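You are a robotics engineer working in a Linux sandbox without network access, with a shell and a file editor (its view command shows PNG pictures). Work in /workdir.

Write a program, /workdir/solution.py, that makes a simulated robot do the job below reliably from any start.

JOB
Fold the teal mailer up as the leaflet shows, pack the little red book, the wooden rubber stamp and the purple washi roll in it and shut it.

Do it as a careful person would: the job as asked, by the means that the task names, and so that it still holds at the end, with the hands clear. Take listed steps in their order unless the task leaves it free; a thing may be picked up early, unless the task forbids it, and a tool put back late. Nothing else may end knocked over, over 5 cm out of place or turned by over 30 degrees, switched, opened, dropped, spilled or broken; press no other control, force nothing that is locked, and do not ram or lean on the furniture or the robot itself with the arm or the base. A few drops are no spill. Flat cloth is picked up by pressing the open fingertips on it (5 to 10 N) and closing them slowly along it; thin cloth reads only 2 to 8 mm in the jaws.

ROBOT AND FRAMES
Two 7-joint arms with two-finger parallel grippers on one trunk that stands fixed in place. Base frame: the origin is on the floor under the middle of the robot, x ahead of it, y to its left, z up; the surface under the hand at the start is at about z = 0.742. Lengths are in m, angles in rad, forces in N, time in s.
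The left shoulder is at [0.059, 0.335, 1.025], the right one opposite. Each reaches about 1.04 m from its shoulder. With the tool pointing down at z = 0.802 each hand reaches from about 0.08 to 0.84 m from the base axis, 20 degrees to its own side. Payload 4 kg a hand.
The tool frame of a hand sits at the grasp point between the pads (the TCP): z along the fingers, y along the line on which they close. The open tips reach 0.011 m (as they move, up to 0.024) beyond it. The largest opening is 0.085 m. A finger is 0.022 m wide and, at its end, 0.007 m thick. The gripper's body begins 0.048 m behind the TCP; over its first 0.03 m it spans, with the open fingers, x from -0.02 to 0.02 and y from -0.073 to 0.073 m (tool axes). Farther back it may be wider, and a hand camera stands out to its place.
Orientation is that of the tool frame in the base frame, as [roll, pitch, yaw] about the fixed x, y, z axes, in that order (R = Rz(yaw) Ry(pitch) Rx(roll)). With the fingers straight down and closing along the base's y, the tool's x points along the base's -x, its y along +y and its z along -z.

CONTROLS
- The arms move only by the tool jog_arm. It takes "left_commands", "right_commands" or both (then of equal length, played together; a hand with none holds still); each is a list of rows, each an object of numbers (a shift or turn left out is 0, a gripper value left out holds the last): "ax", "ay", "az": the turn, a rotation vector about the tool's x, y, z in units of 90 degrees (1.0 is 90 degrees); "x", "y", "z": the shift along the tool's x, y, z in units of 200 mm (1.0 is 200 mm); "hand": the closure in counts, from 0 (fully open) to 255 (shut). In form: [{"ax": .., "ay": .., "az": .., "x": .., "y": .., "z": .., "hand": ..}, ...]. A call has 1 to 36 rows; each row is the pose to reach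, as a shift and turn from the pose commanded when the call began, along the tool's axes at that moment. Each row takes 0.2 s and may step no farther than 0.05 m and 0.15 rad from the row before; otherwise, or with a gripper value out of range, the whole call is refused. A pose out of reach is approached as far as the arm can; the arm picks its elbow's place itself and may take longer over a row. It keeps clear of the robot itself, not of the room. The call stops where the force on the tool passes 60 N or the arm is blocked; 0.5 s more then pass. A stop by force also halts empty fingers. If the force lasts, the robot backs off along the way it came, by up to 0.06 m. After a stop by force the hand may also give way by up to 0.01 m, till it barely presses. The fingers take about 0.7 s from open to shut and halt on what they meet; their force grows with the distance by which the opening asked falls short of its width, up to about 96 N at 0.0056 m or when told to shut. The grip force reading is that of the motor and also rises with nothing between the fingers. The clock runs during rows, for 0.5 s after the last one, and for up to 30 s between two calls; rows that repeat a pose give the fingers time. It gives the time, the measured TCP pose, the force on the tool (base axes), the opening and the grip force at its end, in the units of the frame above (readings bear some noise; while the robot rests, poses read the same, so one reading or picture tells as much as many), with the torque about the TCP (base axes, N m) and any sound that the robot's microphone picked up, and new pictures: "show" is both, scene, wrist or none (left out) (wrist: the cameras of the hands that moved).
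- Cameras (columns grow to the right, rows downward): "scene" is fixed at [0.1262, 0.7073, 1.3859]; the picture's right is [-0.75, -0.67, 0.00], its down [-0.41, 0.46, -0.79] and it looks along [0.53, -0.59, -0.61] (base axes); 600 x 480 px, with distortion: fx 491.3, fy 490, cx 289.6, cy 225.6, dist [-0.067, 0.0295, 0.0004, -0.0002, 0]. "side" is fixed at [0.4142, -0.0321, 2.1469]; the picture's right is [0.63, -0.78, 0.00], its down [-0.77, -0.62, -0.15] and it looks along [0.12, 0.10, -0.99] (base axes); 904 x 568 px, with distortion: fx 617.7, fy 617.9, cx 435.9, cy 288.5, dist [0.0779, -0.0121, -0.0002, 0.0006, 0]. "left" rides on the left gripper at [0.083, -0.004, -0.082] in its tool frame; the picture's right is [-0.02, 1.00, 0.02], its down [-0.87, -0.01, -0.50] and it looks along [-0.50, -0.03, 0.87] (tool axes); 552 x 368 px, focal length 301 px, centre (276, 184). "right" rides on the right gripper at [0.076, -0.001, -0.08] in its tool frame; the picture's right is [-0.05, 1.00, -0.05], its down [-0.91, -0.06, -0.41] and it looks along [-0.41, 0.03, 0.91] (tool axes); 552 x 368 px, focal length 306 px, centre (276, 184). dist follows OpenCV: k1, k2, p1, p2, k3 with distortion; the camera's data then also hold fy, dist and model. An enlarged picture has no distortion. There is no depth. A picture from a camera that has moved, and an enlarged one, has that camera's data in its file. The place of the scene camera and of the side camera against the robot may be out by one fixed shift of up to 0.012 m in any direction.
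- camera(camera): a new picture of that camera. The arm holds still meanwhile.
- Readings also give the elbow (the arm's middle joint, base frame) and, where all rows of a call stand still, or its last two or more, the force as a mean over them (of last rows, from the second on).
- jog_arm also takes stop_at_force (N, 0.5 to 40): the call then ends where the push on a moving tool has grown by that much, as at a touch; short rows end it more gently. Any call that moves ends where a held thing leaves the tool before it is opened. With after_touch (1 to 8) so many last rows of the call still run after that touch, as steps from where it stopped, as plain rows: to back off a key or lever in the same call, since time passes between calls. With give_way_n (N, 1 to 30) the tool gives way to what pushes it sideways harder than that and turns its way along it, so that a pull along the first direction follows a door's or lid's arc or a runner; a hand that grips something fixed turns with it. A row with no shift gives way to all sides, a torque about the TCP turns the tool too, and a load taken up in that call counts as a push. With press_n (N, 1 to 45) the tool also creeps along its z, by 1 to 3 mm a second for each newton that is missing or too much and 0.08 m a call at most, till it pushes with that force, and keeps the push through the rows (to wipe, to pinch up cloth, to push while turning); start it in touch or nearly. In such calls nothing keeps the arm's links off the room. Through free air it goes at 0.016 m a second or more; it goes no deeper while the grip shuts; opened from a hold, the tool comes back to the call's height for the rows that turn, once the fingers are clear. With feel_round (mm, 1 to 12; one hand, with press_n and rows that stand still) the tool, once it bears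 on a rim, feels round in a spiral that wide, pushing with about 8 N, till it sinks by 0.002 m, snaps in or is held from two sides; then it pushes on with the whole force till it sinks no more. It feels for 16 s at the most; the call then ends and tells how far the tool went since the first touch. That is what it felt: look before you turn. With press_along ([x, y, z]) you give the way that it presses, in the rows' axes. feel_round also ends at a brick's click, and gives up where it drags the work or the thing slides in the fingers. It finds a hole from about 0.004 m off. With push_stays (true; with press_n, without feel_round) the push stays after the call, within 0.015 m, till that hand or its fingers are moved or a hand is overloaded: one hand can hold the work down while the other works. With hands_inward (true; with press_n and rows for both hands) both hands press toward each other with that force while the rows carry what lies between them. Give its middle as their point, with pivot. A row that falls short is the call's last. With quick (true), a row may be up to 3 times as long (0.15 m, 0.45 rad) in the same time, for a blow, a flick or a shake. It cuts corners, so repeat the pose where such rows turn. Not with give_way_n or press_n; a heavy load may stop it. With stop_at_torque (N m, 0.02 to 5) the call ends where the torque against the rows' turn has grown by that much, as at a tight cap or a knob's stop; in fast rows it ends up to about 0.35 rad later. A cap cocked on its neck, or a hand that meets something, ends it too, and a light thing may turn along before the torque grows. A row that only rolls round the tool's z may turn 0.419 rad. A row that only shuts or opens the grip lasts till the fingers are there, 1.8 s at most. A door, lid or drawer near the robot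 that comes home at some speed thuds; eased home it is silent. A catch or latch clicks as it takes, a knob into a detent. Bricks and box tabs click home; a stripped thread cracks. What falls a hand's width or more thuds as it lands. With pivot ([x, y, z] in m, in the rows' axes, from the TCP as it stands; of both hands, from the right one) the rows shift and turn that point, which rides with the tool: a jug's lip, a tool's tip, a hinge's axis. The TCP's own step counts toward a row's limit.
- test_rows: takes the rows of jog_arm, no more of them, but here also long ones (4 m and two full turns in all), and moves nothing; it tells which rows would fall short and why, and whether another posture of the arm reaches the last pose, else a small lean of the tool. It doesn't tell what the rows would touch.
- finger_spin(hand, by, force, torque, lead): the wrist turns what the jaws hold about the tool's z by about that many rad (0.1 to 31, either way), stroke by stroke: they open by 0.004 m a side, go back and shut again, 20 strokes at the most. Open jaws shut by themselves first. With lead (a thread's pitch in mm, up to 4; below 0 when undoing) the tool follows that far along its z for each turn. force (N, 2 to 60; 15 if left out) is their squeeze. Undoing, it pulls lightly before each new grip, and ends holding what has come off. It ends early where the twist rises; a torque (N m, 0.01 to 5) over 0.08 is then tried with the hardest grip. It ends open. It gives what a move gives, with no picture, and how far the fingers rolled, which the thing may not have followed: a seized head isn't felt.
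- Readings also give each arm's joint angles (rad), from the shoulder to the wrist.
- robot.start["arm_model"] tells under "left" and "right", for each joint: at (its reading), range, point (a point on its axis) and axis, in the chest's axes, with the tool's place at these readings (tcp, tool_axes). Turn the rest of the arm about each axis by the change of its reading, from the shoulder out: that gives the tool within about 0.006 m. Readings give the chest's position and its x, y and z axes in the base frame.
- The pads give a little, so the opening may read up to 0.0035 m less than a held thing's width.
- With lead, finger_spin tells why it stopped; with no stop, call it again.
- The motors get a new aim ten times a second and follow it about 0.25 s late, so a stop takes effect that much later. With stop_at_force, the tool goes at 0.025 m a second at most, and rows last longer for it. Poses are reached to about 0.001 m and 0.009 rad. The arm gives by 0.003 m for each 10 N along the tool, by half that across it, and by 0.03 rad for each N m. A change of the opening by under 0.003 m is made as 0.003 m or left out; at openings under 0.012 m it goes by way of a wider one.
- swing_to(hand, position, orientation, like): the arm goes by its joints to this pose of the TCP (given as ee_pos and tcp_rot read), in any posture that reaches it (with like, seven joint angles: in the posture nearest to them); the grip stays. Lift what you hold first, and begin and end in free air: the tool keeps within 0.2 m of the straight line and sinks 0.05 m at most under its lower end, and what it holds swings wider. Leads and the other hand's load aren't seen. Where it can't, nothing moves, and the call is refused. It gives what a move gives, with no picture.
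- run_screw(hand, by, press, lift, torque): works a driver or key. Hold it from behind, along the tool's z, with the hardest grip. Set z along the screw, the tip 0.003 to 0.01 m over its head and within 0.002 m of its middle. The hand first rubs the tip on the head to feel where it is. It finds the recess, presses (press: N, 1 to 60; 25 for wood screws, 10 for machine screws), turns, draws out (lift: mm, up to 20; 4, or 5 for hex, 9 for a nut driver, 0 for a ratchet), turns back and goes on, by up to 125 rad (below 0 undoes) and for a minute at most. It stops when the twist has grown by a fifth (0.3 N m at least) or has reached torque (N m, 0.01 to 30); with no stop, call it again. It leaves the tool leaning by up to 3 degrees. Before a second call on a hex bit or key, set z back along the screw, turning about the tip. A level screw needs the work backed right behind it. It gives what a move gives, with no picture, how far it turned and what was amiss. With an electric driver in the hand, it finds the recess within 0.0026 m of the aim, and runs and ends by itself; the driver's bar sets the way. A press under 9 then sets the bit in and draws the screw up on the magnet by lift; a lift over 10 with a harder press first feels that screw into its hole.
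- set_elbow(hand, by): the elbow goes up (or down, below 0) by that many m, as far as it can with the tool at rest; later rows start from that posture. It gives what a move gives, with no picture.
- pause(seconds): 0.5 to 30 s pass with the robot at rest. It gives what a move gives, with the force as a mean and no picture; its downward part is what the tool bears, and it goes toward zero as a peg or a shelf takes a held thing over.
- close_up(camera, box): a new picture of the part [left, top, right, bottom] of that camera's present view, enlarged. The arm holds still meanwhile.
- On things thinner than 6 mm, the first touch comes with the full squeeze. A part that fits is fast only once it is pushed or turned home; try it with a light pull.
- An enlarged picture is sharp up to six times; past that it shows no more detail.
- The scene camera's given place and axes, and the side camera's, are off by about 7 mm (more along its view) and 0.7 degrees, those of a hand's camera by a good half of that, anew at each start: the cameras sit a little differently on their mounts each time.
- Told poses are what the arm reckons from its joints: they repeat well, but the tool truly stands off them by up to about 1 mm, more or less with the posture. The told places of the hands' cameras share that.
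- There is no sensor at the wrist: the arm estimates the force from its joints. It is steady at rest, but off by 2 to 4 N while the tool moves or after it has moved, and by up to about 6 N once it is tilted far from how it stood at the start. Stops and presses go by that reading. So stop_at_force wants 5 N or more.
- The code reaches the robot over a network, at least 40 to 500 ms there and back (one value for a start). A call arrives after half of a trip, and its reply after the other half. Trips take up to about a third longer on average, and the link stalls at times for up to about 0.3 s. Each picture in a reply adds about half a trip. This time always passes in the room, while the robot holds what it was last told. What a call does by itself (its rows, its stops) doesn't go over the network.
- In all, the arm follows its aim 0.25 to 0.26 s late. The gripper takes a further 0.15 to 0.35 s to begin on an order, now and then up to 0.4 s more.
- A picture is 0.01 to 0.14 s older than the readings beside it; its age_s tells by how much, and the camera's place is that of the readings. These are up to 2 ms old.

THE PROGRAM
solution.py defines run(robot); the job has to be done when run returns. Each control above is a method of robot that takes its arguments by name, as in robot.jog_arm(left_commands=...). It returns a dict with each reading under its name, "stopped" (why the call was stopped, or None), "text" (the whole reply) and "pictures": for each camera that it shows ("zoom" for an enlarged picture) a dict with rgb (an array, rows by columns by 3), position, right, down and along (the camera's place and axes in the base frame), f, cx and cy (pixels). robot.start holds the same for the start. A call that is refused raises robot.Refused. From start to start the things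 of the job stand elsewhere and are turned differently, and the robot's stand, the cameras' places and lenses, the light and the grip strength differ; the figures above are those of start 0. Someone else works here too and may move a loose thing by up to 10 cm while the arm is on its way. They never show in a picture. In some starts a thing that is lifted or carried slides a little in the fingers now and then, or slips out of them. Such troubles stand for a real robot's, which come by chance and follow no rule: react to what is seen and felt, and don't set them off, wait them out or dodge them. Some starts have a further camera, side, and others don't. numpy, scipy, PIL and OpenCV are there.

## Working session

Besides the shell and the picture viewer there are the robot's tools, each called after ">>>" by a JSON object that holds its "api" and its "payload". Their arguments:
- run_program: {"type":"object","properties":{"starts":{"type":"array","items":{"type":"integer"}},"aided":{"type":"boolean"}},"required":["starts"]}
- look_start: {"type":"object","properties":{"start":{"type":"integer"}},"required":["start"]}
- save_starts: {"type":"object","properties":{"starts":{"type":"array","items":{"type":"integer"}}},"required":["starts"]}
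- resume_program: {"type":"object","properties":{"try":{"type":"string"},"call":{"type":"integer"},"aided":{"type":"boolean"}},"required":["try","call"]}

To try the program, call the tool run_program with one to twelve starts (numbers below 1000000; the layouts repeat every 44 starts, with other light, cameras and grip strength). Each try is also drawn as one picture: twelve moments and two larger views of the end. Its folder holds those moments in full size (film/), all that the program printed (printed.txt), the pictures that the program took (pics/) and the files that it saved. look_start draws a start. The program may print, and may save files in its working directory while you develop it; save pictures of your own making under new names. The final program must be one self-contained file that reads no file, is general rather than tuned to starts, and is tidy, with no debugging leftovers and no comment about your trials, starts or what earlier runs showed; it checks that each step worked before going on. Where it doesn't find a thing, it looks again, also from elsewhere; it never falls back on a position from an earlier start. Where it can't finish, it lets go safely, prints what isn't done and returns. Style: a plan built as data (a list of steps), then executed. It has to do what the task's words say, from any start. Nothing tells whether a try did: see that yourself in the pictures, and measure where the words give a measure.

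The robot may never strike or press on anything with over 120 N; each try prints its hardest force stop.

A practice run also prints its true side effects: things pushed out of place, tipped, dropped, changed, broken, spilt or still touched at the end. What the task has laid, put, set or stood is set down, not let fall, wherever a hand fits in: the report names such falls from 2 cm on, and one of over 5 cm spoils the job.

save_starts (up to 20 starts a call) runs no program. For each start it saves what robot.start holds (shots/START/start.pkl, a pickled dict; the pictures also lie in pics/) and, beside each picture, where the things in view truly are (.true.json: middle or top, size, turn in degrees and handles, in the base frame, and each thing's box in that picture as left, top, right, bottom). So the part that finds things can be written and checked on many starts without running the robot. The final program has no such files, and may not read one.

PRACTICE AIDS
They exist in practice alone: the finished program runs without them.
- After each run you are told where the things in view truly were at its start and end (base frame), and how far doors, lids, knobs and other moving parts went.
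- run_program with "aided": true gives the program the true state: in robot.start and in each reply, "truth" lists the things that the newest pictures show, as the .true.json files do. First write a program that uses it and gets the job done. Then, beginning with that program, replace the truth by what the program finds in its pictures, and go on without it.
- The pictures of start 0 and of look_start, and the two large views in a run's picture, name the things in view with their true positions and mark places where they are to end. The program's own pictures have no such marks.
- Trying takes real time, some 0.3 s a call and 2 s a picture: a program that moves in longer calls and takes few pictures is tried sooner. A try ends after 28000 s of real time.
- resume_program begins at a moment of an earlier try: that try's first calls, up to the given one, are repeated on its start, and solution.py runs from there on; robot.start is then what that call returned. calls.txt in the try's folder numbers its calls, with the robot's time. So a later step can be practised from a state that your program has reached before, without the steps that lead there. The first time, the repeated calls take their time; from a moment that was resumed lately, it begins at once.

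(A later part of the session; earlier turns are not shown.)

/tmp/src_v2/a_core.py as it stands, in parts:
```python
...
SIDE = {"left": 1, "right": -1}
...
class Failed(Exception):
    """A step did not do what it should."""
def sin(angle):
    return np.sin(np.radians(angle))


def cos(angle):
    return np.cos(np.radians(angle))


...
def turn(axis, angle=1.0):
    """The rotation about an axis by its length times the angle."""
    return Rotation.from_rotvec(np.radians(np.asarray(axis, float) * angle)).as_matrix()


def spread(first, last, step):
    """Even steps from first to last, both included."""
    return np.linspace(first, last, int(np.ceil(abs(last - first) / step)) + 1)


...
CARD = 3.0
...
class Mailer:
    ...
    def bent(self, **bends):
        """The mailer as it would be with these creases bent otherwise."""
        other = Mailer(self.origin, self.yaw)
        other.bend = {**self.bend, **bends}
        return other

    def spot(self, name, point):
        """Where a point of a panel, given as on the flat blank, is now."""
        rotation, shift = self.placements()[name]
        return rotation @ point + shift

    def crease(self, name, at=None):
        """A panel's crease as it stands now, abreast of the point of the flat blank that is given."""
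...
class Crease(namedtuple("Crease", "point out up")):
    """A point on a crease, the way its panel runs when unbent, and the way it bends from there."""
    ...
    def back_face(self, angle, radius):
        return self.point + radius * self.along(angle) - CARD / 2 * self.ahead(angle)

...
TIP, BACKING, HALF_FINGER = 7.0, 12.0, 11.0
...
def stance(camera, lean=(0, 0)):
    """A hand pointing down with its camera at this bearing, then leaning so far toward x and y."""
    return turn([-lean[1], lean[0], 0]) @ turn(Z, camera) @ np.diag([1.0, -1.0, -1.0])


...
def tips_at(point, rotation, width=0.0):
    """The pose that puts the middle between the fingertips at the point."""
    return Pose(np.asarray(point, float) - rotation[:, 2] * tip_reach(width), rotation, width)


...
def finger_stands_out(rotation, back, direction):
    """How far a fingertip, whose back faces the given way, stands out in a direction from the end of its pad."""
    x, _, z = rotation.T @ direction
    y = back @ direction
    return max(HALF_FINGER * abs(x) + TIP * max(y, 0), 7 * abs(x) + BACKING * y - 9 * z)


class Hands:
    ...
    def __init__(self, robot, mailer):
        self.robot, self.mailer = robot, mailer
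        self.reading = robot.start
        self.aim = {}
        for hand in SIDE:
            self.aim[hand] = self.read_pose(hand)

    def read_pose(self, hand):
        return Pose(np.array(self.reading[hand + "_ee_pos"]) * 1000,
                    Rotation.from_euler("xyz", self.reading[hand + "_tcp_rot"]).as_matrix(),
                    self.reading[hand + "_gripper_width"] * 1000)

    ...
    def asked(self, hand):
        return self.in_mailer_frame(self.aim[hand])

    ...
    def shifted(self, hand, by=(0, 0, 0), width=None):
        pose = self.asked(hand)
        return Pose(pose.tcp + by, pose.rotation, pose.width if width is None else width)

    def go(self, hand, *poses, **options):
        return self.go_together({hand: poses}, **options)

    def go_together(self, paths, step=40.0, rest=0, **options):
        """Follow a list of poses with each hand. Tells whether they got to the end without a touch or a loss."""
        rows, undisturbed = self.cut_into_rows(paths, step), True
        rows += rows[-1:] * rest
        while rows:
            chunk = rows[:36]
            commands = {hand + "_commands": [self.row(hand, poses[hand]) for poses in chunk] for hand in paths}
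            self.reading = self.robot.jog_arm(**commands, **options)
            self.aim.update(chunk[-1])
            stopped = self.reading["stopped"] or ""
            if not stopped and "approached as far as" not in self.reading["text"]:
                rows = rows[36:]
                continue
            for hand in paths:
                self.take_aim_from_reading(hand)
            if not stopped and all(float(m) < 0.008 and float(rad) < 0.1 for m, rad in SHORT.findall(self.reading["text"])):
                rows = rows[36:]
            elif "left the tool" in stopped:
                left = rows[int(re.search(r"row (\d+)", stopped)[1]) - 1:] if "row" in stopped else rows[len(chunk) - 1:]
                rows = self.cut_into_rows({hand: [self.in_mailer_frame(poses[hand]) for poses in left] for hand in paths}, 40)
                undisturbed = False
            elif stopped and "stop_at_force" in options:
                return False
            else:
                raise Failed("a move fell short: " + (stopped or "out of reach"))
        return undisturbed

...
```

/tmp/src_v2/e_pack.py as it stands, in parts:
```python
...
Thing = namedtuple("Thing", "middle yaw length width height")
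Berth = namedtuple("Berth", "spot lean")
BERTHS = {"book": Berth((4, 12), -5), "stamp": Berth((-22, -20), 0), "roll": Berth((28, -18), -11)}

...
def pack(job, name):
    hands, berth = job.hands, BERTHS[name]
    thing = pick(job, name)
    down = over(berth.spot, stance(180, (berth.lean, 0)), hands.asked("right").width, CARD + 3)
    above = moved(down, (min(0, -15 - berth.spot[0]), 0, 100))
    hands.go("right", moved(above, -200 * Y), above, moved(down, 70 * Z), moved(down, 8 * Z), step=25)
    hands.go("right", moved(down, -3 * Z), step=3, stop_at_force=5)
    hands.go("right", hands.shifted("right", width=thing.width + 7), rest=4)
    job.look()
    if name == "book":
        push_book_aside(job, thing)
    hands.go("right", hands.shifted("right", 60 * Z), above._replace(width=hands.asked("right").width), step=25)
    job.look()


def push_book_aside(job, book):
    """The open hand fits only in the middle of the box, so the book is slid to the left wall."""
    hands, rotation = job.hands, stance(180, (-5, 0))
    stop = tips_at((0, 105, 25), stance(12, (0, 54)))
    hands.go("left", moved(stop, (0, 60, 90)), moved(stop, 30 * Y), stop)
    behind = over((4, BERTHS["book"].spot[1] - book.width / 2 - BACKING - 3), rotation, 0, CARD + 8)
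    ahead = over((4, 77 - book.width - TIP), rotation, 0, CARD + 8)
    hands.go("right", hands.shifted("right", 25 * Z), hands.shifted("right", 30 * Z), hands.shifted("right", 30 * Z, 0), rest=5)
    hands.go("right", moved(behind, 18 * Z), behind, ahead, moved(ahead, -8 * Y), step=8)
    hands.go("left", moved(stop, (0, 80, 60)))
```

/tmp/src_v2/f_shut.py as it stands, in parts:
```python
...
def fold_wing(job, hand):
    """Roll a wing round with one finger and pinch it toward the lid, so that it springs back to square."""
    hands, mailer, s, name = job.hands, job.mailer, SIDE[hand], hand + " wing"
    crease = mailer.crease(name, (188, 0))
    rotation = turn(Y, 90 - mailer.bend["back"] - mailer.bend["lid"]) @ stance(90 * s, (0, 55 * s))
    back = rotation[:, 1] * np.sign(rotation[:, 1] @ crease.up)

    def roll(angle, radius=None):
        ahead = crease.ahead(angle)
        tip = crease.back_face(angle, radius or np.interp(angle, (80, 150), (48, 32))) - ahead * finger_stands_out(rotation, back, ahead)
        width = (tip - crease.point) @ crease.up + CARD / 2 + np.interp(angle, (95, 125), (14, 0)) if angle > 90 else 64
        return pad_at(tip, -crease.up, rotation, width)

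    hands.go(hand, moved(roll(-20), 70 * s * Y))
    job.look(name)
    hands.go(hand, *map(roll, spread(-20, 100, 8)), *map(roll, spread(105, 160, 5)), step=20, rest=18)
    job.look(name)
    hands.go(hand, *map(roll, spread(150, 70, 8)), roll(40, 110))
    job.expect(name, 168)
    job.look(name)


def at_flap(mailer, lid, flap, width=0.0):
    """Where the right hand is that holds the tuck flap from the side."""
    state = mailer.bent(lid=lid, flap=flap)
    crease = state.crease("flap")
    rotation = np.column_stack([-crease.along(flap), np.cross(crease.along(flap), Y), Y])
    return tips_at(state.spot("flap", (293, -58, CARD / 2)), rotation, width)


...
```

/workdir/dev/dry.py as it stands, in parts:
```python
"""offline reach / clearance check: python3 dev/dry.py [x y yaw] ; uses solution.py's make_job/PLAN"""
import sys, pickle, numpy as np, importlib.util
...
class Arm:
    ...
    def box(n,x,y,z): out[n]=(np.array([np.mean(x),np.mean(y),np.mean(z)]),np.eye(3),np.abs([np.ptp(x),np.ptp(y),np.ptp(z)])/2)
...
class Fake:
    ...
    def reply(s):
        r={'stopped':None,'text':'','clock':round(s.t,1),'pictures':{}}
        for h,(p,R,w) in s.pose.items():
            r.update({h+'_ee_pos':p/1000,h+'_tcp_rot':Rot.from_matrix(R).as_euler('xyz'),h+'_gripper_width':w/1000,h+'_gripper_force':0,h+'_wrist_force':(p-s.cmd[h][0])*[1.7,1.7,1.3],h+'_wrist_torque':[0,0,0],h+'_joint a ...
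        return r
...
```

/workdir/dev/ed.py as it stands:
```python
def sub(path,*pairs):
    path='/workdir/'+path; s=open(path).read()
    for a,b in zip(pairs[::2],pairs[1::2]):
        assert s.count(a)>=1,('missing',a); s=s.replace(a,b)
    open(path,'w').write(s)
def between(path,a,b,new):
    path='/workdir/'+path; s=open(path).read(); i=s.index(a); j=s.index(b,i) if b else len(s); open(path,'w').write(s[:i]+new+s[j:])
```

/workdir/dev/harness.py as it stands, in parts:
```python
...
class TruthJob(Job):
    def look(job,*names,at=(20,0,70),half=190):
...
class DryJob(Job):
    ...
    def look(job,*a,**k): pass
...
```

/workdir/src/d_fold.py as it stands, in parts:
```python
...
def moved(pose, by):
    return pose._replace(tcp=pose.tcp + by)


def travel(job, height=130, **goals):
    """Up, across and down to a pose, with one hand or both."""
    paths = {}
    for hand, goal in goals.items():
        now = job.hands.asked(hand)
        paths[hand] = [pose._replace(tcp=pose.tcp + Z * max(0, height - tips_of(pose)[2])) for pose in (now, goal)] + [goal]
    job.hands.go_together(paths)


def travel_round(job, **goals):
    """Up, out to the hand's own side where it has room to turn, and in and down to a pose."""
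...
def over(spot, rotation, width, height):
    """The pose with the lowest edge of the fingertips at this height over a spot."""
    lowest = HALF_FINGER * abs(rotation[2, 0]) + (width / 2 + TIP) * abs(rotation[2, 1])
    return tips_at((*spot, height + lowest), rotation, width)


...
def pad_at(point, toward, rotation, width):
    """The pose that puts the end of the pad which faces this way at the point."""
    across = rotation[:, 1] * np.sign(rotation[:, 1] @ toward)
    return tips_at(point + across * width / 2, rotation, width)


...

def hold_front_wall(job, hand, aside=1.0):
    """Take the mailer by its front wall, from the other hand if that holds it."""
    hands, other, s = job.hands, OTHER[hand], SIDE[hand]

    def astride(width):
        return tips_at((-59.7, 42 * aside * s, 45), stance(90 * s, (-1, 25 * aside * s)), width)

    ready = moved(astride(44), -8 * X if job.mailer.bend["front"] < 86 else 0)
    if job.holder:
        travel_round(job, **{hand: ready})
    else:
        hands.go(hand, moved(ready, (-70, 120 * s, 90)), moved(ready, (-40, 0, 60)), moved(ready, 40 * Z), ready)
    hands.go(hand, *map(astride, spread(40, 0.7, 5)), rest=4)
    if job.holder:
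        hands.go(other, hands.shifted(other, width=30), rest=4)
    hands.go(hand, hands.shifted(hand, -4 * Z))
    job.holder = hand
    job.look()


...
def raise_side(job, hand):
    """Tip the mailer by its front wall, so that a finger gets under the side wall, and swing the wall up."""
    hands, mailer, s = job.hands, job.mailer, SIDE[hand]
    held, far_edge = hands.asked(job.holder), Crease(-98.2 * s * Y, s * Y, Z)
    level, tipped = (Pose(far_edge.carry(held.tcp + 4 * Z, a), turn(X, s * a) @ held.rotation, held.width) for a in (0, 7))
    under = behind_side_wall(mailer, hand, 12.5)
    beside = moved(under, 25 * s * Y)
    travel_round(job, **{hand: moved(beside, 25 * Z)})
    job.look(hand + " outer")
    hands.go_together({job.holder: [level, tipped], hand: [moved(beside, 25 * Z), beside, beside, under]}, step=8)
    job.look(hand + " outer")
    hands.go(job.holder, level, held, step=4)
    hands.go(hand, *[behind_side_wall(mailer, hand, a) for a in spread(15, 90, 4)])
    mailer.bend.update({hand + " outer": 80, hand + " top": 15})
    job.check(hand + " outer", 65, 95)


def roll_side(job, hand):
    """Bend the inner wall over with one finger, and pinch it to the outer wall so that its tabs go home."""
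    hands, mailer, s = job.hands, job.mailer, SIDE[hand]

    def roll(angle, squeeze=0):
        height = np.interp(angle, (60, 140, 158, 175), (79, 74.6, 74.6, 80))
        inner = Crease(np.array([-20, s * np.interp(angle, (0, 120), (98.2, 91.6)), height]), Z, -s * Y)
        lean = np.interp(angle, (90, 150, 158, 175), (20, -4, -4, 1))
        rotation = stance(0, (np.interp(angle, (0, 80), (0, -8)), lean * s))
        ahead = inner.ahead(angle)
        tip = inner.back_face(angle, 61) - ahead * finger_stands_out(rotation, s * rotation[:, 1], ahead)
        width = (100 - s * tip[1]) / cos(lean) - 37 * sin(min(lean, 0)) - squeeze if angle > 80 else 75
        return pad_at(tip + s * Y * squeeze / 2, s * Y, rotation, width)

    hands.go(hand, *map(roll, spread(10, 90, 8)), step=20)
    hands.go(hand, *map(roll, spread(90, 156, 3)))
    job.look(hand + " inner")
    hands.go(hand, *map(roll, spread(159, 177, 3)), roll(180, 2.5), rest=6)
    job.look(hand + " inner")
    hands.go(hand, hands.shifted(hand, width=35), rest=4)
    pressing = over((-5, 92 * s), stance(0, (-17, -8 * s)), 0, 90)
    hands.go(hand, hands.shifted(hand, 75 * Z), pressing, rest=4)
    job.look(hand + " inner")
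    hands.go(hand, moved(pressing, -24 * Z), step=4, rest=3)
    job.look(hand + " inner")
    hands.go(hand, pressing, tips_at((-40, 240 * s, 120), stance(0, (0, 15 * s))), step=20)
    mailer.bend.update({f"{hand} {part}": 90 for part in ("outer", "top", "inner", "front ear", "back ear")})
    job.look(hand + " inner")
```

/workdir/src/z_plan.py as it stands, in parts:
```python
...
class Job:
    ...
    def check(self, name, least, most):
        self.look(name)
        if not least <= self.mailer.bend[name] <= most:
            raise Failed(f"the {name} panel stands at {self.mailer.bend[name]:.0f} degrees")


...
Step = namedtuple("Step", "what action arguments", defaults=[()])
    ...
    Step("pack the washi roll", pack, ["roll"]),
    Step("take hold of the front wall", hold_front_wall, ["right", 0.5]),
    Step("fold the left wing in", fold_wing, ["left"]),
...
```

```bash
cd /workdir
PYTHONPATH=dev python3 - <<'E'
from ed import *
f='src/d_fold.py'
between(f,'def roll_side(',None,'''def roll_side(job, hand):
    """Bend the inner wall over with one finger, pinch it to the outer wall and press its tabs home."""
    hands, mailer, s = job.hands, job.mailer, SIDE[hand]

    def roll(angle):
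        inner = Crease(np.array([-20, s * np.interp(angle, (0, 120), (98.2, 91.6)), np.interp(angle, (60, 140), (79, 75.5))]), Z, -s * Y)
        lean = np.interp(angle, (90, 150), (20, -7))
        rotation = stance(0, (np.interp(angle, (0, 80), (0, -8)), lean * s))
        ahead = inner.ahead(angle)
        tip = inner.back_face(angle, 61) - ahead * finger_stands_out(rotation, s * rotation[:, 1], ahead)
        return pad_at(tip, s * Y, rotation, (100 - s * tip[1]) / cos(lean) - 37 * sin(min(lean, 0)) if angle > 80 else 75)

    def pinch(lean, width=5):
        return tips_at((-20, (95 - 18 * sin(lean)) * s, 21), stance(0, (-8, lean * s)), width)

    above = over((0, 92.5 * s), stance(0, (-19, -8 * s)), 0, 84)
    home = hands.clicks + 2
    hands.go(hand, *map(roll, spread(10, 90, 8)), *map(roll, spread(94, 144, 4)), step=20)
    for depth in (22, 30, 36):
        hands.go(hand, *map(roll, spread(147, 180, 3)), pinch(-7, 10), rest=5)
        job.look(hand + " inner")
        hands.go(hand, *map(pinch, (-7, -4, -1, 2, 5, 5, 2, 0)), rest=4)
        job.look(hand + " inner")
        hands.go(hand, pinch(0, 35), rest=4)
        hands.go(hand, hands.shifted(hand, 70 * Z), above, rest=4)
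        hands.go(hand, moved(above, -depth * Z), step=4, rest=2)
        job.look(hand + " inner")
        if hands.clicks >= home:
            break
        hands.go(hand, above, moved(roll(144), 65 * Z), rest=4)
        hands.go(hand, roll(144), step=12)
    else:
        raise Failed(f"the tabs of the {hand} wall did not click home")
    hands.go(hand, above, tips_at((-40, 240 * s, 120), stance(0, (0, 15 * s))), step=20)
    mailer.bend.update({f"{hand} {part}": 90 for part in ("outer", "top", "inner", "front ear", "back ear")})
    job.look(hand + " inner")
''')
sub(f,'''def hold_front_wall(job, hand, aside=1.0):''','def hold_front_wall(job, hand):','42 * aside * s','42 * s','25 * aside * s','25 * s',
'''    job.look(hand + " outer")
    hands.go(job.holder, level, held, step=4)''','''    hands.go(job.holder, level, held, step=4)''')
sub('src/a_core.py','''        self.aim = {}
        for hand in SIDE:
            self.aim[hand] = self.read_pose(hand)
''','''        self.aim = {hand: self.read_pose(hand) for hand in SIDE}
        self.clicks = 0
''','''            self.aim.update(chunk[-1])
''','''            self.aim.update(chunk[-1])
            self.clicks += self.reading["text"].count("click")
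''')
sub('src/e_pack.py','''"stamp": Berth((-22, -20), 0), "roll": Berth((28, -18), -11)''','''"stamp": Berth((-22, -24), 0), "roll": Berth((28, -28), -11)''',
'width=thing.width + 7','width=thing.width + 5','77 - book.width - TIP','13 - BACKING')
f='src/f_shut.py'
between(f,'def at_flap(',None,'''def at_flap(mailer, hand, width, **bends):
    """Where a hand is that has the tuck flap between its fingers, from the side."""
    s, state = SIDE[hand], mailer.bent(**bends)
    along = state.crease("flap").along(state.bend["flap"])
    camera, fingers = s * Y * sin(20) - along * cos(20), -s * Y * cos(20) - along * sin(20)
    return tips_at(state.spot("flap", (286, 58 * s, CARD / 2)), np.column_stack([camera, np.cross(fingers, camera), fingers]), width)


def hold_flap(job, hand):
    """Take the lid by its tuck flap, from the other hand if that holds it."""
    hands, mailer = job.hands, job.mailer
    astride = at_flap(mailer, hand, 60)
    hands.go(hand, drawn_back(astride, 130), drawn_back(astride, 50))
    job.look("lid")
    hands.go(hand, *[at_flap(mailer, hand, width) for width in spread(60, 0.7, 6)], step=20, rest=4)
    if job.holder:
        leave_flap(job, 30)
    job.holder = hand
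    job.look("lid")


def leave_flap(job, width):
    hands, hand = job.hands, job.holder
    hands.go(hand, hands.shifted(hand, width=width), rest=5)
    hands.go(hand, *[drawn_back(hands.asked(hand), by) for by in (12, 24, 40, 130)])
    job.holder = None


def fold_flap(job):
    """Bend the flap and the lid together: their creases then balance, and the box stays where it is."""
    mailer = job.mailer
    stages = [dict(flap=flap, lid=np.interp(flap, (0, 16, 94), (mailer.bend["lid"], mailer.bend["lid"] + 14, 16))) for flap in spread(0, 94, 4)]
    job.hands.go("right", *[moved(at_flap(mailer, "right", 0.7, **bends), -Z) for bends in stages])
    mailer.bend.update(stages[-1])
    job.look("lid")


def astride_ridge(mailer, lid, flap, slack=0):
    """Where the left hand is that has one fingertip on the tuck flap and one on the lid."""
    state, lean = mailer.bent(lid=lid, flap=flap), np.interp(lid, (36, 65), (12, -11))
    rotation, on_flap = stance(90, (lean, 0)), state.spot("flap", (283, 0, 0))
    inward = state.crease("lid").ahead(lid)
    width = (state.spot("lid", (186, 0, 0)) - on_flap) @ inward / (rotation[:, 1] @ inward)
    return pad_at(on_flap, X, rotation, width + slack)


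def tuck_flap_in(job):
    """The left hand lowers the lid and squeezes the flap in behind the front wall; the right backs the box."""
    hands, mailer = job.hands, job.mailer
    astride = astride_ridge(mailer, mailer.bend["lid"], mailer.bend["flap"], 8)
    hands.go("left", moved(astride, (0, 170, 50)), moved(astride, 50 * Z), moved(astride, 15 * Z))
    hands.go("left", astride, step=5)
    leave_flap(job, 10)
    job.look("lid")
    backing = tips_at((69, 0, 22), stance(0, (30, -42)))
    hands.go("right", moved(drawn_back(backing, 190), (0, -60, 0)), moved(drawn_back(backing, 80), 25 * X), moved(backing, 25 * X))
    job.look("lid")
    hands.go("right", backing, step=8)
    stages = [(lid, np.interp(lid, (mailer.bend["lid"], 42), (mailer.bend["flap"], 113))) for lid in spread(mailer.bend["lid"], 65, 1.5)]
    hands.go("left", *[astride_ridge(mailer, lid, flap, np.interp(lid, (16, 40), (8, 0))) for lid, flap in stages if lid < 53])
    job.look("lid", "flap")
    hands.go("left", *[astride_ridge(mailer, lid, flap) for lid, flap in stages if lid >= 53])
    mailer.bend.update(lid=65, flap=107)
    job.check("flap", 98, 120)


def press_lid_home(job):
    hands, mailer = job.hands, job.mailer

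    def on_lid(lid, width=78):
        rotation = stance(90, (np.interp(lid, (65, 85), (-11, 0)), 0))
        return pad_at(mailer.bent(lid=lid).spot("lid", (186, 0, 0)), -X, rotation, width)

    hands.go("left", *[on_lid(66, width) for width in spread(hands.asked("left").width, 78, 4)], rest=2)
    hands.go("left", *map(on_lid, spread(66, 90, 2)))
    hands.go("right", moved(hands.asked("right"), 20 * X), moved(drawn_back(hands.asked("right"), 190), (0, -60, 0)))
    mailer.bend.update(lid=90, flap=90)
    job.look("lid")
    above = over((-40, 0), stance(90), 0, 100)
    hands.go("left", hands.shifted("left", 30 * Z), above, rest=4)
    job.look("lid")
    hands.go("left", moved(above, -35 * Z), step=5, rest=10)
    job.look("lid")
    hands.go("left", above, moved(above, (0, 100, 100)), step=15)
    job.check("lid", 85, 95)
''')
sub('src/d_fold.py','''def travel(job''','''def drawn_back(pose, by):
    return moved(pose, -by * pose.rotation[:, 2])


def travel(job''')
sub(f,'''    hands.go(hand, moved(roll(-20), 70 * s * Y))
''','''    travel_round(job, **{hand: moved(roll(-20), 70 * s * Y)})
''')
between('src/z_plan.py','''    Step("take hold of the front wall", hold_front_wall, ["right", 0.5]),''',None,'''    Step("take hold of the lid", hold_flap, ["left"]),
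    Step("fold the right wing in", fold_wing, ["right"]),
    Step("change hands", hold_flap, ["right"]),
    Step("fold the left wing in", fold_wing, ["left"]),
    Step("fold the tuck flap in", fold_flap),
    Step("tuck the flap in", tuck_flap_in),
    Step("press the lid home", press_lid_home),
]
''')
sub('dev/dry.py',"r={'stopped':None,'text':'',","r={'stopped':None,'text':'click',")
E
dev/b2; python3 dev/dry.py 470 240 20 12 12 | cut -c1-200 | sed -E 's/ right inner:-?[0-9]+\([^)]*\)//'; python3 dev/dry.py 470 240 20 19 27 | cut -c1-200
```

```text
12 roll the right inner wall in
  t=267.2 r n=25 right outer:-5(pad1@8) right top:-7(knuckle1@20) right front ear:3(pad1@9) lid:4(camera@24)
  t=271.7 r n=18 lid:4(camera@0) right front ear:0(pad1@12) right outer:-7(knuckle1@0) right top:-7(knuckle1@0) right wing:4(camera@3)
  t=275.0 r n=12 lid:4(camera@0) right front ear:-2(pad1@0) right outer:-6(knuckle1@0) right top:-6(inner1@4) right wing:4(camera@0)
  t=276.9 r n= 5 lid:4(camera@0) right outer:0(inner1@0) right top:-1(inner1@0) right wing:4(camera@0)
  t=279.4 r n= 8 right outer:0(pad1@0) right top:0(pad1@0)
  t=281.9 r n= 8 right front ear:1(pad1@5)
  t=285.0 r n=11
time 285.0
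19 pack the stamp
  t=396.3 r n= 4 floor:0(pad-1@3) right top:4(link-1@2) right inner:4(link-1@2)
  t=398.2 r n= 5 floor:1(pad-1@0) right top:1(link-1@0) right inner:1(link-1@0)
20 pack the washi roll
  t=414.1 r n=23 right top:-1(link-1@22) right inner:-1(link-1@22)
  t=415.8 r n= 4 right back ear:2(link-1@3) right top:-4(link-1@3) right inner:-4(link-1@3) right outer:2(link-1@3) floor:0(pad-1@3)
  t=417.7 r n= 5 floor:2(pad-1@0) right back ear:0(link-1@0) right outer:1(link-1@0) right top:-5(link-1@0) right inner:-5(link-1@0)
  t=419.8 r n= 6 right top:-1(link-1@0) right inner:-1(link-1@0)
21 take hold of the lid
  t=423.3 l n=13 LIMIT (0.14, 'lj6') short 0
  t=427.6 l n=17 flap:-1(pad1@12)
22 fold the right wing in
  t=446.5 r n=36 right wing:-6(palm@28) lid:0(pad-1@23)
  t=450.0 r n=13 lid:0(pad-1@0) right wing:-6(palm@0)
  t=453.5 r n=13 lid:0(pad-1@0) right wing:-6(palm@0)
23 change hands
  t=459.9 r n=17 flap:-1(pad1@12)
  t=464.1 l n= 6 LIMIT (0.13, 'lj6') short 0
24 fold the left wing in
  t=466.6 l n= 8 LIMIT (0.14, 'lj6') short 0
  t=474.7 l n=36 left wing:-6(palm@28) lid:0(pad1@23)
  t=478.2 l n=13 lid:0(pad1@0) left wing:-6(palm@0)
  t=481.7 l n=13 lid:0(pad1@0) left wing:-6(palm@0)
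25 fold the tuck flap in
  t=487.6 r n=25 flap:-1(pad1@0)
26 tuck the flap in
  t=492.6 l n= 3 flap:0(pad-1@2)
  t=494.7 r n= 6 flap:3(pad-1@0) right wing:-1(backing1@0)
  t=496.8 r n= 6 flap:3(pad-1@0) right wing:-1(backing1@0)
  t=500.9 r n=16 LIMIT (0.0, 'rj6') short 161
  t=502.6 r n= 4 LIMIT (0.17, 'rj4') short 65 back:-1(pad1@3)
  t=508.5 l n=25 flap:-5(pad-1@8) lid:-7(knuckle1@17)
  t=511.2 l n= 9 lid:-7(knuckle1@0) flap:-6(inner1@0)
27 press the lid home
  t=513.7 l n= 8 lid:0(pad1@0) flap:-3(pad-1@0)
  t=517.2 l n=13 lid:-4(pad1@4)
  t=519.5 r n= 7 LIMIT (0.03, 'rj6') short 97
  t=525.9 l n=17 lid:-3(pad-1@4) flap:2(backing-1@5)
  t=529.4 l n=13 lid:-1(pad-1@0)
time 529.3999999999999
```

```bash
cd /workdir && PYTHONPATH=dev python3 - <<'E'
from ed import *
f='src/f_shut.py'
sub(f,'sin(20)','sin(30)','cos(20)','cos(30)','(286, 58 * s','(284, 60 * s','tips_at((69, 0, 22), stance(0, (30, -42)))','tips_at((72, -30, 50), stance(-5, (11, -42)))','(283, 0, 0)','(283, -20, 0)','stance(90, (lean, 0)), state','stance(90, (lean, 0)) , state','0)) , state','0)), state','spot("lid", (186, 0, 0)), -X','spot("lid", (186, -20, 0)), -X')
sub('src/e_pack.py','"spot lean")','"spot lean tilt")','(4, 12), -5)','(4, 12), -5, 0)','(-22, -24), 0)','(-22, -24), 0, 3)','(28, -28), -11)','(28, -29), -11, 8)',
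'over(berth.spot, stance(180, (berth.lean, 0))','over(berth.spot, turn(X, -berth.tilt) @ stance(180, (berth.lean, 0))')
E
dev/b2;  python3 dev/dry.py 470 240 20 19 27 | cut -c1-200 | grep -v "palm@"
```

```text
19 pack the stamp
  t=396.3 r n= 4 floor:0(pad1@3)
  t=398.2 r n= 5 floor:1(pad1@0)
20 pack the washi roll
  t=415.8 r n= 4 floor:0(pad1@3)
  t=417.7 r n= 5 floor:1(pad1@0)
21 take hold of the lid
  t=423.3 l n=13 LIMIT (0.13, 'lj6') short 0
  t=427.6 l n=17 flap:-1(pad-1@12)
22 fold the right wing in
23 change hands
  t=460.1 r n=17 flap:-1(pad1@12)
  t=464.3 l n= 6 LIMIT (0.14, 'lj6') short 0
24 fold the left wing in
  t=467.0 l n= 9 LIMIT (0.14, 'lj6') short 0
25 fold the tuck flap in
  t=488.0 r n=25 LIMIT (0.17, 'rj6') short 0 flap:-1(pad1@0)
26 tuck the flap in
  t=491.5 l n=13 HANDS (29, 'pad-1/pad-1')
  t=493.0 l n= 3 HANDS (24, 'pad-1/pad-1') flap:0(pad-1@2)
  t=495.1 r n= 6 HANDS (24, 'pad-1/pad-1') LIMIT (0.18, 'rj6') short 0 flap:3(pad-1@0) right wing:0(link1@0)
  t=497.2 r n= 6 LIMIT (0.12, 'rj6') short 0 flap:3(pad-1@0) right wing:0(backing1@0)
  t=501.3 r n=16 LIMIT (0.12, 'rj4') short 0
  t=503.0 r n= 4 back:-1(link1@3) lid:-1(inner1@3) right wing:-2(block@3) right back ear:-1(link1@3) right outer:-1(link1@3) right inner:3(link1@3)
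  t=508.9 l n=25 HANDS (20, 'link1/link-1') flap:-5(pad-1@8) lid:-7(knuckle1@17)
  t=511.6 l n= 9 lid:-7(knuckle1@0) flap:-6(inner1@0)
27 press the lid home
  t=514.1 l n= 8 lid:0(pad1@0) flap:-3(pad-1@0)
  t=517.6 l n=13 lid:-4(pad1@4)
  t=526.3 l n=17 lid:-3(pad-1@4) flap:2(backing-1@5)
  t=529.8 l n=13 lid:-1(pad-1@0)
time 529.7999999999998
```

```bash
cd /workdir && PYTHONPATH=dev python3 - <<'E'
from ed import *
f='src/f_shut.py'
sub(f,'sin(30)','sin(18)','cos(30)','cos(18)','(284, 60 * s','(288, 60 * s','stance(-5, (11, -42))','stance(8, (17, -40))','drawn_back(astride, 130)','drawn_back(astride, 100)','(12, 24, 40, 130)','(12, 24, 40, 100)')
E
dev/b2;  python3 dev/dry.py 470 240 20 21 27 | cut -c1-200 | grep -E "LIMIT|back|HANDS|camera|link"; P="470 320 20" dev/d4 16 27
```

```text
  t=423.5 l n=14 LIMIT (0.19, 'lj6') short 0
  t=464.1 l n= 5 LIMIT (0.19, 'lj6') short 0
  t=466.6 l n= 8 LIMIT (0.19, 'lj6') short 0
  t=492.6 l n= 3 HANDS (27, 'pad-1/pad-1') flap:0(pad-1@2)
  t=494.7 r n= 6 HANDS (27, 'pad-1/pad-1') flap:3(pad-1@0) right wing:-1(backing1@0)
  t=496.6 r n= 5 flap:3(pad-1@0) right wing:-1(backing1@0)
  t=502.2 r n= 4 HANDS (28, 'link-1/pad1') back:0(pad-1@3) lid:3(inner1@3)
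  t=508.1 l n=25 HANDS (16, 'link1/link-1') flap:-5(pad-1@8) lid:-7(knuckle1@17)
  t=525.5 l n=17 lid:-3(pad-1@4) flap:2(backing-1@5)
-- 470 320 20
18   t=367.0 l n= 9 HANDS (26, 'pad1/knuckle1')
21   t=424.5 l n=14 LIMIT (0.14, 'lj6') short 0
23   t=465.1 l n= 5 LIMIT (0.14, 'lj6') short 0
24   t=467.6 l n= 8 LIMIT (0.15, 'lj6') short 0
26   t=493.6 l n= 3 HANDS (27, 'pad-1/pad-1')
26   t=495.7 r n= 6 HANDS (27, 'pad-1/pad-1')
26   t=503.2 r n= 4 HANDS (28, 'link-1/pad1')
26   t=509.1 l n=25 HANDS (16, 'link1/link-1')
```

>>> {"api": "run_program", "payload": {"starts": [17,10,2,0], "aided": true}}

```text
start 17: the program ran to its end; ended at 648 s after 371 calls; force stops 0; side effects: none; picture: runs/030_start17/film.png
truly, at the start (base frame, m): teal mailer middle [0.342, 0.246, 0.737], turned -99.0 degrees; little red book middle [0.489, -0.152, 0.749], turned -51.0 degrees; teal mailer inside top [0.346, 0.246, 0.738], turned -99.0 degrees; wooden rubber stamp middle [0.403, -0.179, 0.75], turned 101.0 degrees; purple washi roll middle [0.338, -0.152, 0.75], turned 165.0 degrees; teal mailer back wall middle [0.437, 0.232, 0.737], turned to -0.0 degrees (shut 90.0, open 0.0); teal mailer lid middle [0.529, 0.218, 0.737], turned to -0.0 degrees (shut 90.0, open 0.0); teal mailer left back ear middle [0.453, 0.353, 0.737], turned to 0.0 degrees (shut 90.0, open 0.0); teal mailer left lid wing middle [0.546, 0.331, 0.737], turned to 0.0 degrees (shut 90.0, open 0.0); order board middle [0.407, -0.154, 0.742], turned -88.0 degrees; teal mailer left outer wall middle [0.362, 0.38, 0.737], turned to -0.0 degrees (shut 90.0, open 0.0); teal mailer tuck flap middle [0.618, 0.205, 0.737], turned to -0.0 degrees (shut 90.0, open 0.0); teal mailer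 right back ear middle [0.417, 0.112, 0.737], turned to 0.0 degrees (shut 90.0, open 0.0); teal mailer right lid wing middle [0.512, 0.105, 0.737], turned to 0.0 degrees (shut 90.0, open 0.0); teal mailer left wall top middle [0.368, 0.419, 0.737], turned to 0.0 degrees (shut 90.0, open 0.0); teal mailer right inner wall middle [0.31, 0.035, 0.737], turned to 0.0 degrees (shut 90.0, open 0.0)
truly, at the end (base frame, m): teal mailer middle [0.508, 0.199, 0.737], turned -88.0 degrees; little red book middle [0.508, 0.24, 0.746], turned 0.0 degrees; teal mailer inside top [0.512, 0.199, 0.738], turned -88.0 degrees; wooden rubber stamp middle [0.485, 0.176, 0.747], turned -179.0 degrees; purple washi roll middle [0.425, -0.182, 0.75], turned 169.0 degrees; teal mailer left wall top middle [0.505, 0.294, 0.809], turned to 93.2 degrees (shut 90.0, open 0.0); teal mailer left lid wing middle [0.507, 0.284, 0.78], turned to 94.4 degrees (shut 90.0, open 0.0); teal mailer lid middle [0.509, 0.199, 0.807], turned to 91.5 degrees (shut 90.0, open 0.0); teal mailer left front ear middle [0.472, 0.292, 0.772], turned to 89.9 degrees (shut 90.0, open 0.0); teal mailer left outer wall middle [0.505, 0.297, 0.773], turned to 89.7 degrees (shut 90.0, open 0.0); teal mailer left inner wall middle [0.505, 0.29, 0.773], turned to 86.2 degrees (shut 90.0, open 0.0); teal mailer left back ear middle [0.537, 0.295, 0.771], turned to 89.6 degrees (shut 90.0, open 0.0); teal mailer front wall middle [0.449, 0.197, 0.773], turned to 89.4 degrees (shut 90.0, open 0.0); teal mailer tuck flap middle [0.452, 0.197, 0.772], turned to 88.1 degrees (shut 90.0, open 0.0); teal mailer right wall top middle [0.511, 0.104, 0.809], turned to 92.1 degrees (shut 90.0, open 0.0); teal mailer back wall middle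 [0.567, 0.201, 0.773], turned to 90.8 degrees (shut 90.0, open 0.0)
truly, parts that move: teal mailer back wall turns from 90 (shut) to 0 (open) degrees: -0 at the start, -0 to 162.5 on the way, 90.8 at the end; teal mailer lid turns from 90 (shut) to 0 (open) degrees: -0 at the start, -41 to 91.5 on the way, 91.5 at the end; teal mailer left back ear turns from 90 (shut) to 0 (open) degrees: 0 at the start, -78.7 to 161.9 on the way, 89.6 at the end; teal mailer left lid wing turns from 90 (shut) to 0 (open) degrees: 0 at the start, 0 to 160.9 on the way, 94.4 at the end; teal mailer left outer wall turns from 90 (shut) to 0 (open) degrees: -0 at the start, -0 to 90.3 on the way, 89.7 at the end; teal mailer tuck flap turns from 90 (shut) to 0 (open) degrees: -0 at the start, -0 to 112.2 on the way, 88.1 at the end; teal mailer right back ear turns from 90 (shut) to 0 (open) degrees: 0 at the start, -78.7 to 162.4 on the way, 89.5 at the end; teal mailer right lid wing turns from 90 (shut) to 0 (open) degrees: 0 at the start, 0 to 158.3 on the way, 92.9 at the end

start 10: the program ran to its end; ended at 403 s after 226 calls; force stops 0; side effects: mailer front is still touched; mailer right front ear is still touched; mailer right inner is still touched; picture: runs/030_start10/film.png
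truly, at the start (base frame, m): teal mailer middle [0.549, 0.338, 0.745], turned -120.0 degrees; little red book middle [0.617, -0.069, 0.757], turned 22.0 degrees; teal mailer inside top [0.553, 0.336, 0.747], turned -120.0 degrees; wooden rubber stamp middle [0.54, -0.074, 0.758], turned -66.0 degrees; purple washi roll middle [0.43, -0.046, 0.758], turned -7.0 degrees; order board middle [0.533, -0.063, 0.751], turned -89.0 degrees; folded red t-shirt middle [0.732, -0.263, 0.774]; teal mailer right front ear middle [0.407, 0.279, 0.745], turned to -0.0 degrees (shut 90.0, open 0.0); teal mailer front wall middle [0.467, 0.385, 0.745], turned to 0.0 degrees (shut 90.0, open 0.0); folded red t-shirt middle [0.736, -0.255, 0.754]; teal mailer right outer wall middle [0.482, 0.221, 0.745], turned to -0.0 degrees (shut 90.0, open 0.0); teal mailer right wall top middle [0.462, 0.186, 0.745], turned to 0.0 degrees (shut 90.0, open 0.0); teal mailer right inner wall middle [0.443, 0.152, 0.745], turned to 0.0 degrees (shut 90.0, open 0.0); teal mailer left front ear middle [0.528, 0.49, 0.745], turned to -0.0 degrees (shut 90.0, open 0.0); teal mailer right back ear middle [0.571, 0.186, 0.745], turned to 0.0 degrees (shut 90.0, open 0.0); teal mailer back wall middle [0.632, 0.29, 0.745], turned to -0.0 degrees (shut 90.0, open 0.0)
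truly, at the end (base frame, m): teal mailer middle [0.5, 0.31, 0.745], turned -79.0 degrees; little red book middle [0.617, -0.069, 0.757], turned 22.0 degrees; teal mailer inside top [0.504, 0.31, 0.747], turned -79.0 degrees; wooden rubber stamp middle [0.54, -0.074, 0.758], turned -66.0 degrees; purple washi roll middle [0.43, -0.046, 0.758], turned -7.0 degrees; teal mailer right front ear middle [0.481, 0.221, 0.781], turned to 116.6 degrees (shut 90.0, open 0.0); teal mailer right inner wall middle [0.521, 0.204, 0.814], turned to 54.1 degrees (shut 90.0, open 0.0); teal mailer right outer wall middle [0.524, 0.19, 0.773], turned to 49.1 degrees (shut 90.0, open 0.0); teal mailer left front ear middle [0.45, 0.392, 0.781], turned to 99.7 degrees (shut 90.0, open 0.0); teal mailer front wall middle [0.442, 0.298, 0.782], turned to 89.1 degrees (shut 90.0, open 0.0); teal mailer right back ear middle [0.552, 0.234, 0.781], turned to 112.5 degrees (shut 90.0, open 0.0); teal mailer right wall top middle [0.529, 0.168, 0.804], turned to 64.7 degrees (shut 90.0, open 0.0); teal mailer left back ear middle [0.516, 0.406, 0.782], turned to 96.5 degrees (shut 90.0, open 0.0); teal mailer back wall middle [0.559, 0.322, 0.782], turned to 87.8 degrees (shut 90.0, open 0.0); teal mailer left outer wall middle [0.474, 0.442, 0.746], turned to 0.3 degrees (shut 90.0, open 0.0); teal mailer right lid wing middle [0.596, 0.212, 0.874], turned to 0.2 degrees (shut 90.0, open 0.0)
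truly, parts that move: teal mailer right front ear turns from 90 (shut) to 0 (open) degrees: -0 at the start, -77 to 171.8 on the way, 116.6 at the end; teal mailer front wall turns from 90 (shut) to 0 (open) degrees: 0 at the start, 0 to 160.9 on the way, 89.1 at the end; teal mailer right outer wall turns from 90 (shut) to 0 (open) degrees: -0 at the start, -0 to 90.4 on the way, 49.1 at the end; teal mailer right wall top turns from 90 (shut) to 0 (open) degrees: 0 at the start, -0.3 to 98.9 on the way, 64.7 at the end; teal mailer right inner wall turns from 90 (shut) to 0 (open) degrees: 0 at the start, 0 to 117.4 on the way, 54.1 at the end; teal mailer left front ear turns from 90 (shut) to 0 (open) degrees: -0 at the start, -77 to 171.3 on the way, 99.7 at the end; teal mailer right back ear turns from 90 (shut) to 0 (open) degrees: 0 at the start, -78.8 to 163.5 on the way, 112.5 at the end; teal mailer back wall turns from 90 (shut) to 0 (open) degrees: -0 at the start, -0 to 163 on the way, 87.8 at the end
EXC

start 2: the program ran to its end; ended at 399 s after 222 calls; force stops 0; side effects: mailer front is still touched; mailer right inner is still touched; picture: runs/030_start2/film.png
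truly, at the start (base frame, m): teal mailer middle [0.419, 0.356, 0.742], turned -47.0 degrees; little red book middle [0.657, -0.078, 0.754], turned -87.0 degrees; teal mailer inside top [0.422, 0.359, 0.744], turned -47.0 degrees; wooden rubber stamp middle [0.58, -0.057, 0.755], turned -4.0 degrees; purple washi roll middle [0.468, -0.072, 0.755], turned 87.0 degrees; order board middle [0.568, -0.068, 0.747], turned -87.0 degrees; folded red t-shirt middle [0.663, -0.259, 0.77]; folded red t-shirt middle [0.668, -0.252, 0.75]; teal mailer back wall middle [0.489, 0.422, 0.742], turned to -0.0 degrees (shut 90.0, open 0.0); teal mailer lid middle [0.558, 0.485, 0.742], turned to -0.0 degrees (shut 90.0, open 0.0); teal mailer left back ear middle [0.405, 0.509, 0.742], turned to 0.0 degrees (shut 90.0, open 0.0); teal mailer left lid wing middle [0.48, 0.569, 0.742], turned to 0.0 degrees (shut 90.0, open 0.0); teal mailer left outer wall middle [0.327, 0.455, 0.742], turned to -0.0 degrees (shut 90.0, open 0.0); teal mailer right back ear middle [0.571, 0.331, 0.742], turned to 0.0 degrees (shut 90.0, open 0.0); teal mailer right lid wing middle [0.636, 0.401, 0.742], turned to 0.0 degrees (shut 90.0, open 0.0); teal mailer tuck flap middle [0.624, 0.547, 0.742], turned to -0.0 degrees (shut 90.0, open 0.0)
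truly, at the end (base frame, m): teal mailer middle [0.499, 0.305, 0.743], turned -80.0 degrees; little red book middle [0.657, -0.078, 0.754], turned -87.0 degrees; teal mailer inside top [0.503, 0.306, 0.744], turned -80.0 degrees; wooden rubber stamp middle [0.58, -0.057, 0.755], turned -4.0 degrees; purple washi roll middle [0.468, -0.072, 0.755], turned 87.0 degrees; teal mailer right front ear middle [0.479, 0.216, 0.778], turned to 115.8 degrees (shut 90.0, open 0.0); teal mailer right inner wall middle [0.519, 0.195, 0.81], turned to 54.1 degrees (shut 90.0, open 0.0); teal mailer right outer wall middle [0.522, 0.183, 0.769], turned to 46.4 degrees (shut 90.0, open 0.0); teal mailer left front ear middle [0.45, 0.387, 0.779], turned to 100.5 degrees (shut 90.0, open 0.0); teal mailer right back ear middle [0.549, 0.229, 0.778], turned to 115.2 degrees (shut 90.0, open 0.0); teal mailer front wall middle [0.441, 0.294, 0.779], turned to 89.4 degrees (shut 90.0, open 0.0); teal mailer right wall top middle [0.526, 0.16, 0.798], turned to 65.6 degrees (shut 90.0, open 0.0); teal mailer left back ear middle [0.515, 0.401, 0.779], turned to 96.6 degrees (shut 90.0, open 0.0); teal mailer back wall middle [0.558, 0.316, 0.779], turned to 89.3 degrees (shut 90.0, open 0.0); teal mailer left outer wall middle [0.475, 0.438, 0.743], turned to 0.1 degrees (shut 90.0, open 0.0); teal mailer right lid wing middle [0.591, 0.205, 0.871], turned to 0.1 degrees (shut 90.0, open 0.0)
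truly, parts that move: teal mailer back wall turns from 90 (shut) to 0 (open) degrees: -0 at the start, -0 to 163.1 on the way, 89.3 at the end; teal mailer lid turns from 90 (shut) to 0 (open) degrees: -0 at the start, -26.4 to 7.7 on the way, -11 at the end; teal mailer left back ear turns from 90 (shut) to 0 (open) degrees: 0 at the start, -78.8 to 164.8 on the way, 96.6 at the end; teal mailer left lid wing turns from 90 (shut) to 0 (open) degrees: 0 at the start, 0 to 4.2 on the way, 0 at the end; teal mailer left outer wall turns from 90 (shut) to 0 (open) degrees: -0 at the start, -0 to 7.2 on the way, 0.1 at the end; teal mailer right back ear turns from 90 (shut) to 0 (open) degrees: 0 at the start, -78.8 to 163.9 on the way, 115.2 at the end; teal mailer right lid wing turns from 90 (shut) to 0 (open) degrees: 0 at the start, 0 to 0.1 on the way, 0.1 at the end; teal mailer tuck flap turns from 90 (shut) to 0 (open) degrees: -0 at the start, -0 to 0.8 on the way, 0.8 at the end
EXC

start 0: the program ran to its end; ended at 591 s after 351 calls; force stops 0; side effects: mailer flap is still touched; washi does not stay where it was left; rubber stamp does not stay where it was left; little book does not stay where it was left; mailer does not stay where it was left; picture: runs/030_start0/film.png
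truly, at the start (base frame, m): teal mailer middle [0.489, 0.172, 0.743], turned -82.0 degrees; little red book middle [0.691, -0.164, 0.755], turned -112.0 degrees; teal mailer inside top [0.493, 0.172, 0.745], turned -82.0 degrees; wooden rubber stamp middle [0.609, -0.157, 0.756], turned -76.0 degrees; purple washi roll middle [0.526, -0.159, 0.755], turned 110.0 degrees; teal mailer back wall middle [0.584, 0.185, 0.743], turned to -0.0 degrees (shut 90.0, open 0.0); teal mailer left outer wall middle [0.471, 0.306, 0.743], turned to -0.0 degrees (shut 90.0, open 0.0); teal mailer left back ear middle [0.567, 0.305, 0.743], turned to 0.0 degrees (shut 90.0, open 0.0); teal mailer front wall middle [0.395, 0.159, 0.743], turned to -0.0 degrees (shut 90.0, open 0.0); teal mailer left front ear middle [0.38, 0.28, 0.743], turned to -0.0 degrees (shut 90.0, open 0.0); teal mailer left wall top middle [0.466, 0.345, 0.743], turned to 0.0 degrees (shut 90.0, open 0.0); teal mailer right outer wall middle [0.507, 0.038, 0.743], turned to -0.0 degrees (shut 90.0, open 0.0); teal mailer right back ear middle [0.599, 0.064, 0.743], turned to 0.0 degrees (shut 90.0, open 0.0); teal mailer lid middle [0.677, 0.197, 0.743], turned to -0.0 degrees (shut 90.0, open 0.0); teal mailer left inner wall middle [0.461, 0.384, 0.743], turned to 0.0 degrees (shut 90.0, open 0.0); teal mailer left lid wing middle [0.662, 0.31, 0.743], turned to 0.0 degrees (shut 90.0, open 0.0)
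truly, at the end (base frame, m): teal mailer middle [0.721, 0.157, 0.852], turned -82.0 degrees; little red book middle [0.697, 0.22, 0.833], turned 10.0 degrees; teal mailer inside top [0.72, 0.157, 0.856], turned -82.0 degrees; wooden rubber stamp middle [0.708, 0.129, 0.821], turned 10.0 degrees; purple washi roll middle [0.721, 0.119, 0.869], turned 136.0 degrees; teal mailer tuck flap middle [0.517, 0.127, 0.915], turned to 17.9 degrees (shut 90.0, open 0.0); teal mailer right lid wing middle [0.617, 0.056, 0.898], turned to 92.6 degrees (shut 90.0, open 0.0); teal mailer left back ear middle [0.679, 0.249, 0.89], turned to 86.1 degrees (shut 90.0, open 0.0); teal mailer lid middle [0.605, 0.141, 0.924], turned to 11.0 degrees (shut 90.0, open 0.0); teal mailer left wall top middle [0.658, 0.312, 0.859], turned to 54.9 degrees (shut 90.0, open 0.0); teal mailer right wall top middle [0.664, 0.053, 0.867], turned to 85.0 degrees (shut 90.0, open 0.0); teal mailer left outer wall middle [0.684, 0.284, 0.855], turned to 29.9 degrees (shut 90.0, open 0.0); teal mailer left inner wall middle [0.639, 0.28, 0.864], turned to 59.0 degrees (shut 90.0, open 0.0); teal mailer left lid wing middle [0.592, 0.226, 0.897], turned to 90.6 degrees (shut 90.0, open 0.0); teal mailer back wall middle [0.697, 0.154, 0.917], turned to 90.2 degrees (shut 90.0, open 0.0); teal mailer right inner wall middle [0.698, 0.062, 0.86], turned to 94.4 degrees (shut 90.0, open 0.0)
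truly, parts that move: teal mailer back wall turns from 90 (shut) to 0 (open) degrees: -0 at the start, -0 to 161.4 on the way, 90.2 at the end; teal mailer left outer wall turns from 90 (shut) to 0 (open) degrees: -0 at the start, -0 to 90.4 on the way, 29.9 at the end; teal mailer left back ear turns from 90 (shut) to 0 (open) degrees: 0 at the start, -72.9 to 163.7 on the way, 86.1 at the end; teal mailer front wall turns from 90 (shut) to 0 (open) degrees: -0 at the start, -0 to 161.3 on the way, 88.8 at the end; teal mailer left front ear turns from 90 (shut) to 0 (open) degrees: -0 at the start, -78 to 172 on the way, 82.4 at the end; teal mailer left wall top turns from 90 (shut) to 0 (open) degrees: 0 at the start, 0 to 99.1 on the way, 54.9 at the end; teal mailer right outer wall turns from 90 (shut) to 0 (open) degrees: -0 at the start, -0 to 90.4 on the way, 89.6 at the end; teal mailer right back ear turns from 90 (shut) to 0 (open) degrees: 0 at the start, -72.9 to 161.5 on the way, 89.5 at the end
EXC
```

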